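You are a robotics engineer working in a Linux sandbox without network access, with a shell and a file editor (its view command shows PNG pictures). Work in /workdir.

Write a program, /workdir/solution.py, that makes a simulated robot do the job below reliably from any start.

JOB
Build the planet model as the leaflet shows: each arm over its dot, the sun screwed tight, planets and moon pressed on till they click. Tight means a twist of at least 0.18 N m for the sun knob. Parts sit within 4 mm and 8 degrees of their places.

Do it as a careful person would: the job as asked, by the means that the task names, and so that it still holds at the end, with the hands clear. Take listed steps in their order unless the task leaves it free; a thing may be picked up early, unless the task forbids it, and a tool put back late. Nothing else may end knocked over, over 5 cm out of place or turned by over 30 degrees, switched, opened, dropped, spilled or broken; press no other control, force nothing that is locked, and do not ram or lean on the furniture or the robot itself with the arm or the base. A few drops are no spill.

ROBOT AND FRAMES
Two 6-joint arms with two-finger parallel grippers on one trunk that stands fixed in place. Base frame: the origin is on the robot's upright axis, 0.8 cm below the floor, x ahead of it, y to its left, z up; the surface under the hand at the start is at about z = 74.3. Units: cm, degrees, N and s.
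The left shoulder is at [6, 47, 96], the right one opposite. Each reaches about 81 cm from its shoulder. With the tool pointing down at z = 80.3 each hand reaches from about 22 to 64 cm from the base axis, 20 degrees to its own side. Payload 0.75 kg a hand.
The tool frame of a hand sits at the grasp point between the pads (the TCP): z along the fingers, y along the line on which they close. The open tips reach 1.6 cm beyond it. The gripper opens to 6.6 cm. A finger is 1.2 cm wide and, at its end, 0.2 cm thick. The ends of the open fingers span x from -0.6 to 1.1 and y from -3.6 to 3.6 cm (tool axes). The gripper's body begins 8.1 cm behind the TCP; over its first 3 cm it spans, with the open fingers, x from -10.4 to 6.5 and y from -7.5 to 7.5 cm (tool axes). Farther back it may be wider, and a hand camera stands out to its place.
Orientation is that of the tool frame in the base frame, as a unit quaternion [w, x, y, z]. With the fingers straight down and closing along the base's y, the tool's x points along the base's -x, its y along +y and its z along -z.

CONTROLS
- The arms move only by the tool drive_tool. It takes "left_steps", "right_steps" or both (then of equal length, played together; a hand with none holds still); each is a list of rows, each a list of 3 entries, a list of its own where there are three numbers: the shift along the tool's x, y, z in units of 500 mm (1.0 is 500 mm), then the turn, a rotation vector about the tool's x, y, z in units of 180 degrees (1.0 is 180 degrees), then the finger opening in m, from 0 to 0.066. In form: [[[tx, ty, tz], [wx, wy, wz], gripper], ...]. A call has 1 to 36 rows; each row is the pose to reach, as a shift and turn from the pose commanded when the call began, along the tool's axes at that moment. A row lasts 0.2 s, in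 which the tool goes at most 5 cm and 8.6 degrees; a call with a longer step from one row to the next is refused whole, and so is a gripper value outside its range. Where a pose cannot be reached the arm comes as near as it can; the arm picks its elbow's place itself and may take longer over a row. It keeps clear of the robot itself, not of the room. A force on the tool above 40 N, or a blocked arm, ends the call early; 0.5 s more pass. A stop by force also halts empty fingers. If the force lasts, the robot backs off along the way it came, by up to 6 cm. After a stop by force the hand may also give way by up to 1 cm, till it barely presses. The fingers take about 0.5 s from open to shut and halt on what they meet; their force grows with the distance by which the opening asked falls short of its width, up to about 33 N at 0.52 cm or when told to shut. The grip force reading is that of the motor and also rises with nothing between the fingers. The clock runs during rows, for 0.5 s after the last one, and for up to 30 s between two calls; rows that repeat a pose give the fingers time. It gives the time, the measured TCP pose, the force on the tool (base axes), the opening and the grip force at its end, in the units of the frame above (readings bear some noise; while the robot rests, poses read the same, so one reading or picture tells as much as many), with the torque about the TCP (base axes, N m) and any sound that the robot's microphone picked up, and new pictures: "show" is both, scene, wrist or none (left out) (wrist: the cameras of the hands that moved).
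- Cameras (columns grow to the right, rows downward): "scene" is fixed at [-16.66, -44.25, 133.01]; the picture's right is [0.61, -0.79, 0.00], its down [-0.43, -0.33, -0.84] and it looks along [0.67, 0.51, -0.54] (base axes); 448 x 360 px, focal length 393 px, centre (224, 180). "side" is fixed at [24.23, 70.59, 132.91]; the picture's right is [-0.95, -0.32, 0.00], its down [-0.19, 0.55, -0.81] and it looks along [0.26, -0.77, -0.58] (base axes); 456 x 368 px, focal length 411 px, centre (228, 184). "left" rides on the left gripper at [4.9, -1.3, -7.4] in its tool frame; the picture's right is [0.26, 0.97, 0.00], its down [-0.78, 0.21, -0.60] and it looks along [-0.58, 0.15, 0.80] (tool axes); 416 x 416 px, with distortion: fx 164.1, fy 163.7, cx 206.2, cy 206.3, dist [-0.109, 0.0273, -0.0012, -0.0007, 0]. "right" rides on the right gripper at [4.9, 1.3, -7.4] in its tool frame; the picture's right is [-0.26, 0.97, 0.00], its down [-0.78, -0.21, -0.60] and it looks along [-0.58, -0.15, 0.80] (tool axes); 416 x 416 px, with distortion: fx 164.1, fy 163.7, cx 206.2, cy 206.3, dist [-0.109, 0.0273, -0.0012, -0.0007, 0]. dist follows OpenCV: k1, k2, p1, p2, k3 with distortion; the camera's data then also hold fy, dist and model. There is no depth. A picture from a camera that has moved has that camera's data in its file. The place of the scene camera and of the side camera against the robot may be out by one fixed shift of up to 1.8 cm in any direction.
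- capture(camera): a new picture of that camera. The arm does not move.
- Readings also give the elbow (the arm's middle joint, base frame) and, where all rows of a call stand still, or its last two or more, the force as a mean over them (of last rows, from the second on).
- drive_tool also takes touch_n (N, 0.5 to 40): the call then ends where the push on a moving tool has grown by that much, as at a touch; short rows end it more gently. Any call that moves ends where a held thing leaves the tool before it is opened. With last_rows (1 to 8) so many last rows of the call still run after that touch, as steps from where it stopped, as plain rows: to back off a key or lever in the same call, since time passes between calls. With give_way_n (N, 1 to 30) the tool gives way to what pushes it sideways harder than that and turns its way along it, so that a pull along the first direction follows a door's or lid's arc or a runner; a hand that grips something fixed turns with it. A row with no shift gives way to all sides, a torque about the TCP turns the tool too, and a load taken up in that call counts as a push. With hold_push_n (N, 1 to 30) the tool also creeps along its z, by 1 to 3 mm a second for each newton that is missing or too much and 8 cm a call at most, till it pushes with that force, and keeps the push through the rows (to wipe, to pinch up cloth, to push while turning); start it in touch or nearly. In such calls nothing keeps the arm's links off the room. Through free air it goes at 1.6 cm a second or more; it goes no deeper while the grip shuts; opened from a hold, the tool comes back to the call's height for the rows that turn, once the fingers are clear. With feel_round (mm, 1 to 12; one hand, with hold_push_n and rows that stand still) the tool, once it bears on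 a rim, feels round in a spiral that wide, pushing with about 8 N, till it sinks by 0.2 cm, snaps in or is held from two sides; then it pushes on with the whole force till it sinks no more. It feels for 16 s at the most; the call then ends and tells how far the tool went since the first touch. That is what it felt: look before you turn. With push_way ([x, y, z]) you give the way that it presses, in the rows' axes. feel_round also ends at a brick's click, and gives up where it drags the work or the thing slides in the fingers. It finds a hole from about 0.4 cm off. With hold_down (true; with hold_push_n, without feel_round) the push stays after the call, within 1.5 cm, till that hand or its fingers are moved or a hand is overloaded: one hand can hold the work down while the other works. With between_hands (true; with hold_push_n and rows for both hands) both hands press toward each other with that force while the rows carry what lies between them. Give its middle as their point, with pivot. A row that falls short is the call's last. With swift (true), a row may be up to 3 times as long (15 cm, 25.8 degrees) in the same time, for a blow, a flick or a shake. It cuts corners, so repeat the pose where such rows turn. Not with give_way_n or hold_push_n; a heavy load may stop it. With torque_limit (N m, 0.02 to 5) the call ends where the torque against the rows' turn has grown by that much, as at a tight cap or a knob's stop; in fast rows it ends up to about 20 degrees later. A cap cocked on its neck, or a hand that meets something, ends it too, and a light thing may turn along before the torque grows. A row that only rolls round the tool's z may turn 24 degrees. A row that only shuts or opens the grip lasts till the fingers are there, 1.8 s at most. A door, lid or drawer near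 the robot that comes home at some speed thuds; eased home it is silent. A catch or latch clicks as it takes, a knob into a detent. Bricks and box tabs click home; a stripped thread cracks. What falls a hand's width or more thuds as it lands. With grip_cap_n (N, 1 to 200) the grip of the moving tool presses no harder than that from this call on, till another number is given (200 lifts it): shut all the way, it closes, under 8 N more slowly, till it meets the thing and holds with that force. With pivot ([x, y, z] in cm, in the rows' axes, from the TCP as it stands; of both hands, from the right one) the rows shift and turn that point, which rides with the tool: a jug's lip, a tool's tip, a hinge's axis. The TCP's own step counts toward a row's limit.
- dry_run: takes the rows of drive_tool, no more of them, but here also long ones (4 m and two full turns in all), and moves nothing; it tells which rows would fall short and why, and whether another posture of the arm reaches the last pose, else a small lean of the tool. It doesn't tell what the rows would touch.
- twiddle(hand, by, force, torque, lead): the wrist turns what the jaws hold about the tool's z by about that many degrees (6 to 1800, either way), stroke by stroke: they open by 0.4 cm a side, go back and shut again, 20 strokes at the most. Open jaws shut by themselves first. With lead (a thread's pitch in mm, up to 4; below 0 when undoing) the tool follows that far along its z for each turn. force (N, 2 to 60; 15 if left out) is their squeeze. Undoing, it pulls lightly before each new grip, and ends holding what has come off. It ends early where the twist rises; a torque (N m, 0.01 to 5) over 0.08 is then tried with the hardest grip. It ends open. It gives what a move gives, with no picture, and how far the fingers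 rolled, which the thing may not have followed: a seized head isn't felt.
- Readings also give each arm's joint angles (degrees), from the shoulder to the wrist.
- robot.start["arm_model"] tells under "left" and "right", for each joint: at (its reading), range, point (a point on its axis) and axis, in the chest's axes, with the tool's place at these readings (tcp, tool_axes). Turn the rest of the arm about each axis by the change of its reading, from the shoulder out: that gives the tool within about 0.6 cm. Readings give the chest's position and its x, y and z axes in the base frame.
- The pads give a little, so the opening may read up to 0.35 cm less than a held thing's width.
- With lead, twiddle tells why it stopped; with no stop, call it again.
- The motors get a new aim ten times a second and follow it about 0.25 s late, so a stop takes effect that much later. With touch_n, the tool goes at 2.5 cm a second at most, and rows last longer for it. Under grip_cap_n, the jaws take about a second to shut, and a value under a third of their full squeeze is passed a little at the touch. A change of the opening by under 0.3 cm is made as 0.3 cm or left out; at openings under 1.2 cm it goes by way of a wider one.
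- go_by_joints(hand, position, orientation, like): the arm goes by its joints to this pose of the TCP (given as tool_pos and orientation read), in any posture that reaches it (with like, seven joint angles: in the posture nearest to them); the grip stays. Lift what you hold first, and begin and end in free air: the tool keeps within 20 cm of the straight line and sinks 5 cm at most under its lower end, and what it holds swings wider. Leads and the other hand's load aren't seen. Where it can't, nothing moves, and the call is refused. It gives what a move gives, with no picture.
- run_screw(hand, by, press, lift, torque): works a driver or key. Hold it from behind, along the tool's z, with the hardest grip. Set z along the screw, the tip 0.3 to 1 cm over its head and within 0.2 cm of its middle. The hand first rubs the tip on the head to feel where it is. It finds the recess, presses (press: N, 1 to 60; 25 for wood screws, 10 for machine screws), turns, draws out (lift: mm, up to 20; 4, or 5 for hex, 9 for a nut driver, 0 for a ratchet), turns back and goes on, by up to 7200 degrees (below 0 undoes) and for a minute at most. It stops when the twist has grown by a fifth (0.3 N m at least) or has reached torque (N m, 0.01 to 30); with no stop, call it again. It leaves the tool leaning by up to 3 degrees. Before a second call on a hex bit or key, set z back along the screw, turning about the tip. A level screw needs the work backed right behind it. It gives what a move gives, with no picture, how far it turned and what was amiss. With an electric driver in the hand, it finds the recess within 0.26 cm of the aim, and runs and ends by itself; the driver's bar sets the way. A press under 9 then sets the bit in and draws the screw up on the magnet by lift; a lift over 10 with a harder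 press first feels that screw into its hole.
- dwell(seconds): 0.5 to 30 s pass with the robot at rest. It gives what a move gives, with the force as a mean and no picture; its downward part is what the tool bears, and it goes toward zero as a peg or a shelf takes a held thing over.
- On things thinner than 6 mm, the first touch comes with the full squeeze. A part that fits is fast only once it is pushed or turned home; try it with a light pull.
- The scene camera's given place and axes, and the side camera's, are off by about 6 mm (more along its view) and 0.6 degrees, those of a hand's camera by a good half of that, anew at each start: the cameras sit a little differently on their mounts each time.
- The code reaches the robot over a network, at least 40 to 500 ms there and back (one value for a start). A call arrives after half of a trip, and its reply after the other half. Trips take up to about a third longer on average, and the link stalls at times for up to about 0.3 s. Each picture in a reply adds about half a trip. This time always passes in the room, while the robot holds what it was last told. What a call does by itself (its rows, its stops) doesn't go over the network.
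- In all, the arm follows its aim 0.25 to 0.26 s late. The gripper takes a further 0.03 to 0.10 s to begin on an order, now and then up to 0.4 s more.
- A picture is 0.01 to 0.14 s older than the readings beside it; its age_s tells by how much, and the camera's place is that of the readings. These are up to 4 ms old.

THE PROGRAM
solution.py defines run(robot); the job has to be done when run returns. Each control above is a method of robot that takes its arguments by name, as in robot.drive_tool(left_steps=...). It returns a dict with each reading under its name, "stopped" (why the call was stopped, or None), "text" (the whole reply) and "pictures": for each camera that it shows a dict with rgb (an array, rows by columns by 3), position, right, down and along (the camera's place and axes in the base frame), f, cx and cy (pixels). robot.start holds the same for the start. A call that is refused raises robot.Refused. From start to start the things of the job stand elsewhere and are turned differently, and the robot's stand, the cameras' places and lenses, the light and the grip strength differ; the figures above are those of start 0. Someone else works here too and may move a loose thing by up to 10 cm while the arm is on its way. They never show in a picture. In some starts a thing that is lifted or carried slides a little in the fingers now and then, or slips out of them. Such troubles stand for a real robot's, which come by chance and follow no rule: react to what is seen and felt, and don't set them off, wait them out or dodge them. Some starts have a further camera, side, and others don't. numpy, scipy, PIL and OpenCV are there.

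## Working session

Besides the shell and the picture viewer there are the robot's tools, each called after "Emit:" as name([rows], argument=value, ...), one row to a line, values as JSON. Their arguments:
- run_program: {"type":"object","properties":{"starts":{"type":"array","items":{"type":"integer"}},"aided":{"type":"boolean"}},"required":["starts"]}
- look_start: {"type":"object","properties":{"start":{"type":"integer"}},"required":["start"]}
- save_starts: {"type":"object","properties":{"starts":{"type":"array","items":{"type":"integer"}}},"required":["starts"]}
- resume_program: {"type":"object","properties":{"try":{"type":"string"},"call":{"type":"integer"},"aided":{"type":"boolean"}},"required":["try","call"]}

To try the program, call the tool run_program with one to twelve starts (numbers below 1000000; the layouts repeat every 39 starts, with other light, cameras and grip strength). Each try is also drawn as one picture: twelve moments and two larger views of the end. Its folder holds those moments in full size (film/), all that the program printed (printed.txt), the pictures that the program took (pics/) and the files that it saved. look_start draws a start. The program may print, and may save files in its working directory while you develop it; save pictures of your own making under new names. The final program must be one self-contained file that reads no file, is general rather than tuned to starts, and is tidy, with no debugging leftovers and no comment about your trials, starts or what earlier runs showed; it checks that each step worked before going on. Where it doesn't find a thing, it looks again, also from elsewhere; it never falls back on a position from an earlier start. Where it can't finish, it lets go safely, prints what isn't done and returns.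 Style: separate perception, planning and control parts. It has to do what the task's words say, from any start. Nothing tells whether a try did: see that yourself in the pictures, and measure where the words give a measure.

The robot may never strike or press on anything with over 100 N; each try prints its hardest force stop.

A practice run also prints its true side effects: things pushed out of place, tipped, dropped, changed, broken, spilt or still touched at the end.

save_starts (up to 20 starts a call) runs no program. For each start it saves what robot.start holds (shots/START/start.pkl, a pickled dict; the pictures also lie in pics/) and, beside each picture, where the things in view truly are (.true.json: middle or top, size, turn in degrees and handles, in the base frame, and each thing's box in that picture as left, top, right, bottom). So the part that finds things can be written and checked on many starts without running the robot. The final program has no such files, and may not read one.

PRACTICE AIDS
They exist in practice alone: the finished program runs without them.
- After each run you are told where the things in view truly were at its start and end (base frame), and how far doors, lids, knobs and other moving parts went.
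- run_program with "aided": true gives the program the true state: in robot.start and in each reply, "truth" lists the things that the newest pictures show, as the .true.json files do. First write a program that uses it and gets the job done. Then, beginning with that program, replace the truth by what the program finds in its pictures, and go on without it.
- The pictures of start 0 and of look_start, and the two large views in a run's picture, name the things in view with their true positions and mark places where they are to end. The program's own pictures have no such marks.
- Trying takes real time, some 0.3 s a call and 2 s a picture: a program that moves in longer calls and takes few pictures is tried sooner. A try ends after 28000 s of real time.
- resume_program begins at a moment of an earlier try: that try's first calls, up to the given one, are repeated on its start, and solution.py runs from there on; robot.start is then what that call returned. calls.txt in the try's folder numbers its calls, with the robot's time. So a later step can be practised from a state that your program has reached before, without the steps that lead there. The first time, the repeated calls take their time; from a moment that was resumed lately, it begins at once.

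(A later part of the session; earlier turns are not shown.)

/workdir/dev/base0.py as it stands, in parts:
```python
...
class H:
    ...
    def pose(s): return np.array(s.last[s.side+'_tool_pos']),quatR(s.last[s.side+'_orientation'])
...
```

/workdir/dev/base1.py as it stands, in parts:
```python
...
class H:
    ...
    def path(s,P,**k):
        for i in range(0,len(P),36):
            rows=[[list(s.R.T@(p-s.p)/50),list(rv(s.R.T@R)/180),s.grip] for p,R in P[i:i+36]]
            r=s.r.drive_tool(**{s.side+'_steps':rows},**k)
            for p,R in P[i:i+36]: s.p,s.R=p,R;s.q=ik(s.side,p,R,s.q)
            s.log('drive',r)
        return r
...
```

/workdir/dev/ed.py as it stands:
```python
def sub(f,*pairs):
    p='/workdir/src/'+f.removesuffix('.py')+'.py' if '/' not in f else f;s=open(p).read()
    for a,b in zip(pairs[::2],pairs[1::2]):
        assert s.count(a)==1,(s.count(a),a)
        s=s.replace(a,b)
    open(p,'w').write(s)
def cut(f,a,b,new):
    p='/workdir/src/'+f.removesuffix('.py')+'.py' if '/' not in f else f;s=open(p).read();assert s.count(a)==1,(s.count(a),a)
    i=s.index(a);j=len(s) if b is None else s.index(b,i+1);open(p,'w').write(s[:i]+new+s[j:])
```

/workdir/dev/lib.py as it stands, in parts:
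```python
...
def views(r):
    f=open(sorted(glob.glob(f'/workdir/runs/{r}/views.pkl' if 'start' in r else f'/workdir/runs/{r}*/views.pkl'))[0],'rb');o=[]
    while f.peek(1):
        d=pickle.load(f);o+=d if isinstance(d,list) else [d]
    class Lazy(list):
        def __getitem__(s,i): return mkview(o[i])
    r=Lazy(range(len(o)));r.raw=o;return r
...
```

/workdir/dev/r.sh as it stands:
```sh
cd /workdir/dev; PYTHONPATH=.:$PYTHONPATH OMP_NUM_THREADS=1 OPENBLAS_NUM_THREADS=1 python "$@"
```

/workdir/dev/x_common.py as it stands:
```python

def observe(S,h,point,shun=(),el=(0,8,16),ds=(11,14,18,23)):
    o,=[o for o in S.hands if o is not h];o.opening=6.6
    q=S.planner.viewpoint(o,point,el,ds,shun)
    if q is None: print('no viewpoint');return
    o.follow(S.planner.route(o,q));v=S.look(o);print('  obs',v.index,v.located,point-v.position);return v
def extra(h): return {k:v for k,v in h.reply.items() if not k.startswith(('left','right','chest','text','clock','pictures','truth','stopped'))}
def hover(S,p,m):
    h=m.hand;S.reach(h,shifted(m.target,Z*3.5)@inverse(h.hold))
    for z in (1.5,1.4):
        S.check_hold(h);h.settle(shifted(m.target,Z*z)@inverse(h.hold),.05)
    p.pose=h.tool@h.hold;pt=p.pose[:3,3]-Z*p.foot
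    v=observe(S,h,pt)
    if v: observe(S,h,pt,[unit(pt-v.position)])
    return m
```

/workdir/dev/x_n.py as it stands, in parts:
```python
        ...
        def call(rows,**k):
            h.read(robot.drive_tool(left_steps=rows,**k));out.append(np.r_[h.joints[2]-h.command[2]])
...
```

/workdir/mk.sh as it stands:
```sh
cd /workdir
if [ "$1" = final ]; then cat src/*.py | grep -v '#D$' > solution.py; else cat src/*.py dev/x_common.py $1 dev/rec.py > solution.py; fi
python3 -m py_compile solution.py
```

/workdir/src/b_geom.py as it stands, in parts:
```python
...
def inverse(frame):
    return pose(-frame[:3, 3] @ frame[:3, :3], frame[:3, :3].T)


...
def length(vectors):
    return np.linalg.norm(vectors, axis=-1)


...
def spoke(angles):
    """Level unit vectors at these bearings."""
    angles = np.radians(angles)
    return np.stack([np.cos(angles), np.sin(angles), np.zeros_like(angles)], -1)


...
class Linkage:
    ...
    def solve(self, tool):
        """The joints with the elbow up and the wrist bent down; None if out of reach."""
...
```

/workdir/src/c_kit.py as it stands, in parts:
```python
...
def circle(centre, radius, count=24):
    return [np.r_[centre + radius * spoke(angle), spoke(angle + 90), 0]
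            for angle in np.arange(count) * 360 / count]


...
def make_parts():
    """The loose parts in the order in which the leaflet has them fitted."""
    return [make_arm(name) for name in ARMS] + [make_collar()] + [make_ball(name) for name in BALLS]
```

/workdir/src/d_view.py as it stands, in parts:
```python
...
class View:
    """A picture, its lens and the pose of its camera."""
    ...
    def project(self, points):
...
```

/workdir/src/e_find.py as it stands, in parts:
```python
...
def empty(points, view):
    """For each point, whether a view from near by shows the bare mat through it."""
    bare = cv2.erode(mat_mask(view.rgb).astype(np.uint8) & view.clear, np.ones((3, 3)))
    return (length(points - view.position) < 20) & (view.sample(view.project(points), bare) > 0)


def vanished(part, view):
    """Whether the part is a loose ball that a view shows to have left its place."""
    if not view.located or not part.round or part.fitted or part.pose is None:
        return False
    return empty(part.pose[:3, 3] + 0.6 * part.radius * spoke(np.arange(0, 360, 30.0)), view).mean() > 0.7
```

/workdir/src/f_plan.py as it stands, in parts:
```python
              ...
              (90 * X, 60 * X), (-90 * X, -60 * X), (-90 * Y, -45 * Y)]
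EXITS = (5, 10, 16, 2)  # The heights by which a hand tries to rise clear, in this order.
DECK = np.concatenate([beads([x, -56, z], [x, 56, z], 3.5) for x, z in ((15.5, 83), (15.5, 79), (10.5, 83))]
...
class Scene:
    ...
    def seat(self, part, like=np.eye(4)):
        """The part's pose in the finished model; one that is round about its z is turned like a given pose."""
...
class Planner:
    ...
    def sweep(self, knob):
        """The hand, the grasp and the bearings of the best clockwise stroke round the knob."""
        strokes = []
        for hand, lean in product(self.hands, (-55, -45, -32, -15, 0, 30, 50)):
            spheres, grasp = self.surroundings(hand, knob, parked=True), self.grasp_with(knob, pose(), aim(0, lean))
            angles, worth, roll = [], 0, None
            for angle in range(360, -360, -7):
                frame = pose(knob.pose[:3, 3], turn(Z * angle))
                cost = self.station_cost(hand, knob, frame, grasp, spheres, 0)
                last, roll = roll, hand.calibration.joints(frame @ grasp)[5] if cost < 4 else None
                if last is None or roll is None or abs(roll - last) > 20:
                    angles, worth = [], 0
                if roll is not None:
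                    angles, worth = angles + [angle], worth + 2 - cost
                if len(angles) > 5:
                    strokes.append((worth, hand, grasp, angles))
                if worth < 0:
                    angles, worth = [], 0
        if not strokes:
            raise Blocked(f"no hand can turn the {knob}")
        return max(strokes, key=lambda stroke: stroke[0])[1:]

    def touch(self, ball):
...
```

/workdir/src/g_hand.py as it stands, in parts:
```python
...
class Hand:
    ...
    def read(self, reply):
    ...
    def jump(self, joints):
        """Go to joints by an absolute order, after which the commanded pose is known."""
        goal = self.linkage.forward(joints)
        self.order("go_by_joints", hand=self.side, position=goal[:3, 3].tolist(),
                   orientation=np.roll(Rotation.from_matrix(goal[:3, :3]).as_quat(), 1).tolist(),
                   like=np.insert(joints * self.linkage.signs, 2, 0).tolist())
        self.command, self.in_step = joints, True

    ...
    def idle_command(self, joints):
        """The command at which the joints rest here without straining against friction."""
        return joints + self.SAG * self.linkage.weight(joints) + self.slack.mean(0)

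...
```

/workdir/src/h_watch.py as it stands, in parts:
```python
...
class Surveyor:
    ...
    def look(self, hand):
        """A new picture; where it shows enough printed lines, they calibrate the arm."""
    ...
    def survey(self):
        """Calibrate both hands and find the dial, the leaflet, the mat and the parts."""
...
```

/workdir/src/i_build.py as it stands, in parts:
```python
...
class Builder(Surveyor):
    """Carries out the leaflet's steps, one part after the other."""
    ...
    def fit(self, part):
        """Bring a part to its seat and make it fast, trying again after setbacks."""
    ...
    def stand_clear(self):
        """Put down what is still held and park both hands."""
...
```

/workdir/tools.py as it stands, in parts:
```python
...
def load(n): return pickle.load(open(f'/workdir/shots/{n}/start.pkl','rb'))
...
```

```bash
cd /workdir; cat > /tmp/e.py <<'E'
from ed import *
sub('f_plan.py','''        return max(strokes, key=lambda stroke: stroke[0])[1:]
''','''        _, hand, grasp, angles = max(strokes, key=lambda stroke: stroke[0])
        first = max(len(angles) - LONGEST_STROKE, 0) // 2
        return hand, grasp, angles[first:first + LONGEST_STROKE]
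''','''EXITS = (5,''','''LONGEST_STROKE = 28  # So many bearings fit into one call.
EXITS = (5,''')
E
sh dev/r.sh /tmp/e.py; grep -n "def load" -A4 tools.py; ls shots | tr '\n' ' '; ls runs/063_start337/pics | grep png | head -30 | tr '\n' ' '
cat > dev/x_w.py <<'E'


def run(robot):
    import json,glob,os
    d='/workdir/runs/063_start337/pics'
    class R: start=_pk.load(open('/workdir/shots/337/start.pkl','rb'))
    S=Builder(R)
    def pic(n,side):
        j=json.load(open(f'{d}/{n:03d}_{side}.json'));j['rgb']=cv2.imread(f'{d}/{n:03d}_{side}.png')[...,::-1];return View(j)
    m0={h.side:h.mount.copy() for h in S.hands}
    N={h.side:[n for n in sorted(int(os.path.basename(f).split('_')[0]) for f in glob.glob(f'{d}/*_{h.side}.png')) if n>0] for h in S.hands}
    def again(h,ns):
        out=[]
        for n in ns:
            v=pic(n,h.side);q=h.linkage.solve(v.pose@inverse(m0[h.side]))
            if q is None: continue
            h.joints=q;h.picture=lambda:v;out.append(S.look(h));del h.picture
        return out
    S.tour=lambda h:again(h,N[h.side][:11])
    for h in S.hands: h.jump=lambda q:None
    S.survey();del S.tour
    for p in S.scene.parts[:9]: p.pose=S.scene.seat(p);p.fitted=p.fast=True
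    again(S.hands[1],[653,655,657,659])
    S.robot=robot;r=robot.dwell(seconds=0.5)
    for h in S.hands: del h.jump;h.robot=robot;h.read(dict(h.reply,**r));h.opening=h.width
    for h in S.hands: h.jump(h.idle_command(h.joints))
    print([(str(p),p.pose[:3,3]) for p in S.scene.parts[9:]])
    for p in S.scene.parts[9:10]+S.scene.parts[-1:]: S.fit(p);print(p,p.fast)
    S.stand_clear()
E
sh mk.sh dev/x_w.py
```

```text
2:def load(n): return pickle.load(open(f'/workdir/shots/{n}/start.pkl','rb'))
3-def truth(n):
4-    d={}
5-    import glob
6-    for f in glob.glob(f'/workdir/shots/{n}/pics/*.true.json'):
0 1 10 11 12 13 132 14 15 16 17 171 18 19 2 20 21 210 22 23 24 25 26 27 28 29 3 30 31 32 33 337 34 35 36 37 38 4 5 54 6 7 8 9 93 000_left.png 000_right.png 000_scene.png 000_side.png 005_left.png 007_left.png 010_left.png 013_left.png 015_left.png 017_left.png 020_left.png 023_left.png 025_left.png 028_left.png 030_left.png 034_right.png 037_right.png 039_right.png 042_right.png 044_right.png 046_right.png 049_right.png 052_right.png 054_right.png 057_right.png 059_right.png 066_left.png 068_left.png 071_left.png 077_left.png 
```

Emit:
resume_program(try="063_start337", call=607, aided=true)

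```text
start 337: the program ran to its end; ended at 1509 s after 273 calls; force stops 0; side effects: none; picture: runs/067_start337/film.png
truly, at the start (base frame, cm): star dial middle [52.0, 6.7, 80.2], turned -88.0 degrees; saturn arm middle [35.7, 29.6, 78.8], turned -88.0 degrees; jupiter arm middle [37.5, -18.0, 78.2], turned -88.0 degrees; mars arm middle [41.6, 31.0, 77.5], turned -88.0 degrees; earth arm middle [46.4, -16.6, 76.6], turned -15.0 degrees; venus arm middle [47.6, 31.3, 76.2], turned -88.0 degrees; mercury arm middle [56.1, -25.9, 75.6], turned 16.0 degrees; spacer collar middle [49.6, 40.4, 74.5], turned -26.0 degrees; saturn ball middle [54.4, 24.7, 75.3], turned 87.0 degrees; jupiter ball middle [66.5, -13.8, 75.6], turned -96.0 degrees; mars ball middle [44.2, 22.1, 74.9], turned -93.0 degrees; earth ball middle [66.0, -8.3, 75.1], turned 157.0 degrees; moon ball middle [50.0, -21.8, 74.7], turned -52.0 degrees; venus ball middle [55.7, 30.5, 75.0], turned 97.0 degrees; mercury ball middle [56.2, -17.7, 74.8], turned 165.0 degrees; sun knob middle [58.1, -10.6, 76.0], turned -132.0 degrees
truly, at the end (base frame, cm): star dial middle [51.6, 6.7, 80.2], turned -87.0 degrees; saturn arm middle [51.3, 12.1, 81.4], turned 93.0 degrees; jupiter arm middle [51.8, 2.2, 82.1], turned -87.0 degrees; mars arm middle [54.8, 8.8, 82.7], turned 33.0 degrees; earth arm middle [47.9, 4.3, 83.4], turned -147.0 degrees; venus arm middle [53.5, 5.8, 84.0], turned -27.0 degrees; mercury arm middle [50.3, 7.4, 84.7], turned 153.0 degrees; spacer collar middle [51.6, 6.7, 84.8], turned -111.0 degrees; saturn ball middle [54.3, 24.7, 75.3], turned 87.0 degrees; jupiter ball middle [52.1, -3.3, 87.6], turned 88.0 degrees; mars ball middle [44.1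, 22.1, 74.9], turned -93.0 degrees; earth ball middle [65.9, -8.3, 75.1], turned 157.0 degrees; moon ball middle [49.9, -21.8, 74.7], turned -52.0 degrees; venus ball middle [56.2, 4.4, 86.9], turned 19.0 degrees; mercury ball middle [48.2, 8.5, 86.7], turned -143.0 degrees; sun knob middle [51.6, 6.7, 87.6], turned 161.0 degrees
```

```bash
cd /workdir; sh mk.sh final; grep -v "^  \(let up\|peck\|push\|fit\|hold\)" runs/067_start337/printed.txt | cut -c1-220; awk 'length>120' solution.py; grep -n "#D\|SAVE\|TR(" solution.py; python -m pyflakes solution.py 2>/dev/null
```

```text
[('mercury ball', array([  5.51, -18.46,   1.1 ])), ('mars ball', array([-4.99, 21.73,  1.22])), ('moon ball', array([ -0.88, -22.37,   0.93])), ('earth ball', array([15.54, -9.45,  1.4 ])), ('saturn ball', array([ 5.3 ,
  inspect mercury ball (array([ 0.01, -0.01,  0.05, -0.  , -0.  , -0.01]), np.float64(1.147014890982486), np.float64(0.0)) [26, 27, 28, 29] 4 ([56.2, -17.6, 74.8], 165.0, 0, [73.9, 75.7])
  axis [-0.05 -0.03  1.  ] tilt 3 ev -0.2/-0.6
mercury ball right lean 30 yb -90 cost 1.1 0 False 1111.7
  !! lag [-0.51 -1.07 -1.41] 2
  !! lag [-0.6  -1.08 -1.39] 2
  !! lag [-0.61 -1.04 -1.36] 2
  !! lag [-0.21 -1.34 -1.16] 2
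  !! lag [-0.2  -1.34 -1.11] 2
  !! lag [-0.26 -1.34 -1.11] 2
  at [ 0.25  1.34  1.11  0.82 -1.58  0.84] [ 4.9  9.2 18.5]
Setback: something keeps the fingers from the mercury ball
checkpoint mercuryball0 call 33
  !! lag [0.41 0.47 1.54] 5
  !! lag [-0.08  1.33  0.59] 25
  !! lag [0.43 0.77 1.56] 19
  !! lag [0.21 1.13 1.42] 19
  inspect mercury ball (array([ 0.  , -0.01,  0.03,  0.  , -0.  , -0.04]), np.float64(1.1305276334251502), np.float64(0.0)) [33, 34, 35, 36] 4 ([56.2, -17.6, 74.8], 165.0, 0, [73.9, 75.7])
  axis [-0.1  -0.01  1.  ] tilt 6 ev -2.2/-3.7
mercury ball right lean 30 yb -90 cost 1.1 0 False 1178.8
  !! lag [-0.47  1.22  0.27] 4
  !! lag [0.26 0.34 1.04] 3
  !! lag [-0.17  0.76  0.86] 3
  at [-0.04 -0.   -0.05 -0.21  0.06 -0.06] [ 9.6  3.3 -6.5]
  closed 1.4 [ 0.01 -0.23 -0.05 -0.21  0.23 -0.21]
  opened [ 0.05 -0.12 -0.05]
  put ([42.4, -8.1, 74.8], -173.0, 0, [73.9, 75.7])
  inspect mercury ball (array([ 0.05, -0.02,  0.05, -0.  , -0.  , -0.01]), np.float64(1.1468877078016335), np.float64(0.3605943043944594)) [44, 45, 46, 47] 4 ([42.4, -8.1, 74.8], -173.0, 0, [73.9, 75.7])
  axis [-0.03 -0.01  1.  ] tilt 2 ev -0.7/-0.9
mercury ball left lean 35 yb -90 cost 3.0 0 True 1087.8
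  at [-0.    0.03  0.02  0.02  0.05  0.09] [-7.2 13.6  5.2]
  closed 1.4 [-0.   -0.    0.07 -0.04  0.05  0.19]
  pin [ 0.02  0.05  0.    0.   -0.   -1.06] merit 0.63 [52, 53]
  opened [ 0.03 -0.06  0.02]
  !! snap None
mercury ball True
  !! lag [-0.31  0.87  0.29] 18
  inspect jupiter ball False [56, 57, 58, 59] 4 ([63.5, -17.8, 75.3], 49.0, 54, [72.6, 78.0])
  found jupiter ball [ 13.14 -18.95   1.1 ] [ 15.91 -15.05   1.9 ] tilt 0 ([63.5, -17.8, 75.3], 49.0, 54, [72.6, 78.0]) [60, 61, 62, 63]
  inspect jupiter ball (array([-0.09,  0.09,  0.48,  0.  ,  0.  ,  0.01]), np.float64(1.5804952679102644), np.float64(0.0)) [64, 65, 66, 67] 4 ([63.5, -17.8, 75.3], 49.0, 54, [72.6, 78.0])
  axis [0.77 0.17 0.61] tilt 52 ev 3.2/0.0!
jupiter ball right lean 64 yb -58 cost 3.0 0 False 1344.2
  at [-0.02 -0.05 -0.1   0.03  0.08  0.02] [-1.3 -2.   2.3]
  closed 2.86 [-0.05 -0.05 -0.12 -0.    0.22 -0.07]
  opened [ 0.04  0.01 -0.03]
  put ([44.1, -7.7, 75.4], -99.0, 81, [73.2, 77.5])
  inspect jupiter ball (array([-0.26,  0.07, -0.04,  0.  , -0.  , -0.1 ]), np.float64(1.5640119314630891), np.float64(72.33671474669309)) [75, 76, 77, 78] 4 ([44.1, -7.7, 75.4], -99.0, 81, [73.2, 77.5])
  axis [-0.84 -0.5   0.22] tilt 77 ev 5.9/0.0!
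jupiter ball right lean -47 yb -59 cost 1.4 0 False 1404.8
  at [-0.05 -0.03 -0.04 -0.07  0.01  0.02] [ 4.7  6.7 -7.1]
  closed 2.92 [-0.03 -0.09 -0.06 -0.1   0.05 -0.24]
  opened [-0.05 -0.06 -0.06]
  put ([49.6, -10.3, 75.6], 103.0, 0, [73.9, 77.4])
  inspect jupiter ball (array([-0.05, -0.11,  0.14,  0.  , -0.  ,  0.11]), np.float64(2.0402128550245995), np.float64(0.34012498160032895)) [86, 87, 88, 89] 4 ([49.6, -10.3, 75.6], 103.0, 0, [73.9, 77.4])
  axis [ 0.19 -0.02  0.98] tilt 11 ev 0.5/0.0
jupiter ball right lean 35 yb -90 cost 1.1 0 True 1467.2
  at [ 0.04  0.    0.01  0.02 -0.06 -0.04] [ 5.1  3.9 -1.3]
  closed 2.83 [ 0.08  0.06  0.04  0.18 -0.1  -0.2 ]
  pin [-0.04  0.01  0.   -0.   -0.   -0.4 ] merit 0.63 [94, 95]
  !! snap None
  opened [-0.06 -0.02 -0.03]
jupiter ball True
real 579 cpu 93 views 97
                                                                                                                                                                                                                            
```

```bash
cd /workdir; cat > /tmp/a.py <<'E'
from lib import *
P={str(p):p for p in make_parts()}
V=views('067_start337');ims=[]
for i,d in enumerate(V.raw[:41]):
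    if d['by']!='pick': continue
    v=V[i];p=P['jupiter ball'];fr=d['poses']['jupiter ball']
    pts=fr[:3,3]+0.6*p.radius*spoke(np.arange(0,360,30.0))
    low=fr[:3,3]+0.45*p.radius*spoke(np.arange(0,360,30.0))-0.5*p.radius*Z
    print(i,d['located'],empty(pts,v).sum(),empty(low,v).sum(),length(fr[:3,3]-v.position))
    im=v.rgb.astype(np.uint8)[...,::-1].copy()
    for q in v.project(pts): cv2.circle(im,tuple(int(x) for x in q),1,(255,0,255),-1)
    ims.append(im)
cv2.imwrite('/workdir/tmp/a.png',np.vstack([np.hstack(ims[:3]),np.hstack(ims[3:6])]))
E
sh dev/r.sh /tmp/a.py
```

```text
30 True 5 7 17.519215235947
31 True 4 7 15.406866871235096
32 True 3 7 13.999338732913884
37 True 5 7 17.537466266088728
38 True 5 7 15.401413123585499
39 True 3 5 13.738488851711455
```

View /workdir/tmp/a.png

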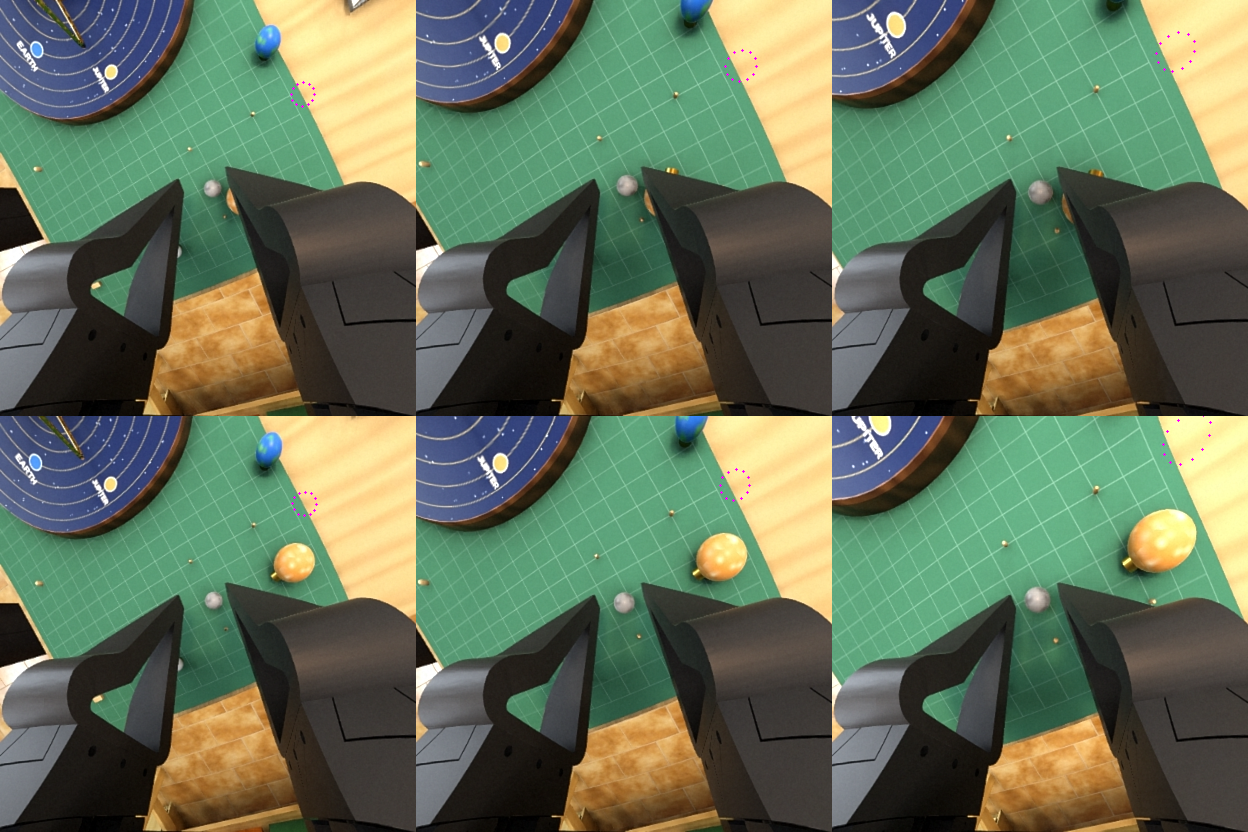

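```bash
cd /workdir; cat > /tmp/e.py <<'E'
from ed import *
sub('e_find.py','view).mean() > 0.7','view).mean() > 0.3')
E
sh dev/r.sh /tmp/e.py; sh mk.sh final; cp solution.py bak/final_c.py; awk 'length>120' solution.py; grep -n "#D\|SAVE\|TR(\|weeded" solution.py; diff bak/final_b.py solution.py | grep -c '^[<>]'; python - <<'E'
import ast,builtins
src=open('/workdir/solution.py').read();t=ast.parse(src)
ns={};exec(src,ns)
bound={n.id for n in ast.walk(t) if isinstance(n,ast.Name) and not isinstance(n.ctx,ast.Load)}|{a.arg for a in ast.walk(t) if isinstance(a,ast.arg)}|{n.name for n in ast.walk(t) if isinstance(n,(ast.FunctionDef,ast.ExceptHandler))}
print('unbound',{n.id for n in ast.walk(t) if isinstance(n,ast.Name)}-bound-set(ns)-set(dir(builtins)))
print('shadowing', [n.lineno for n in ast.walk(t) if isinstance(n,ast.Name) and n.id in('empty','vanished') and not isinstance(n.ctx,ast.Load)])
E
```

```text
68
unbound set()
shadowing []
```

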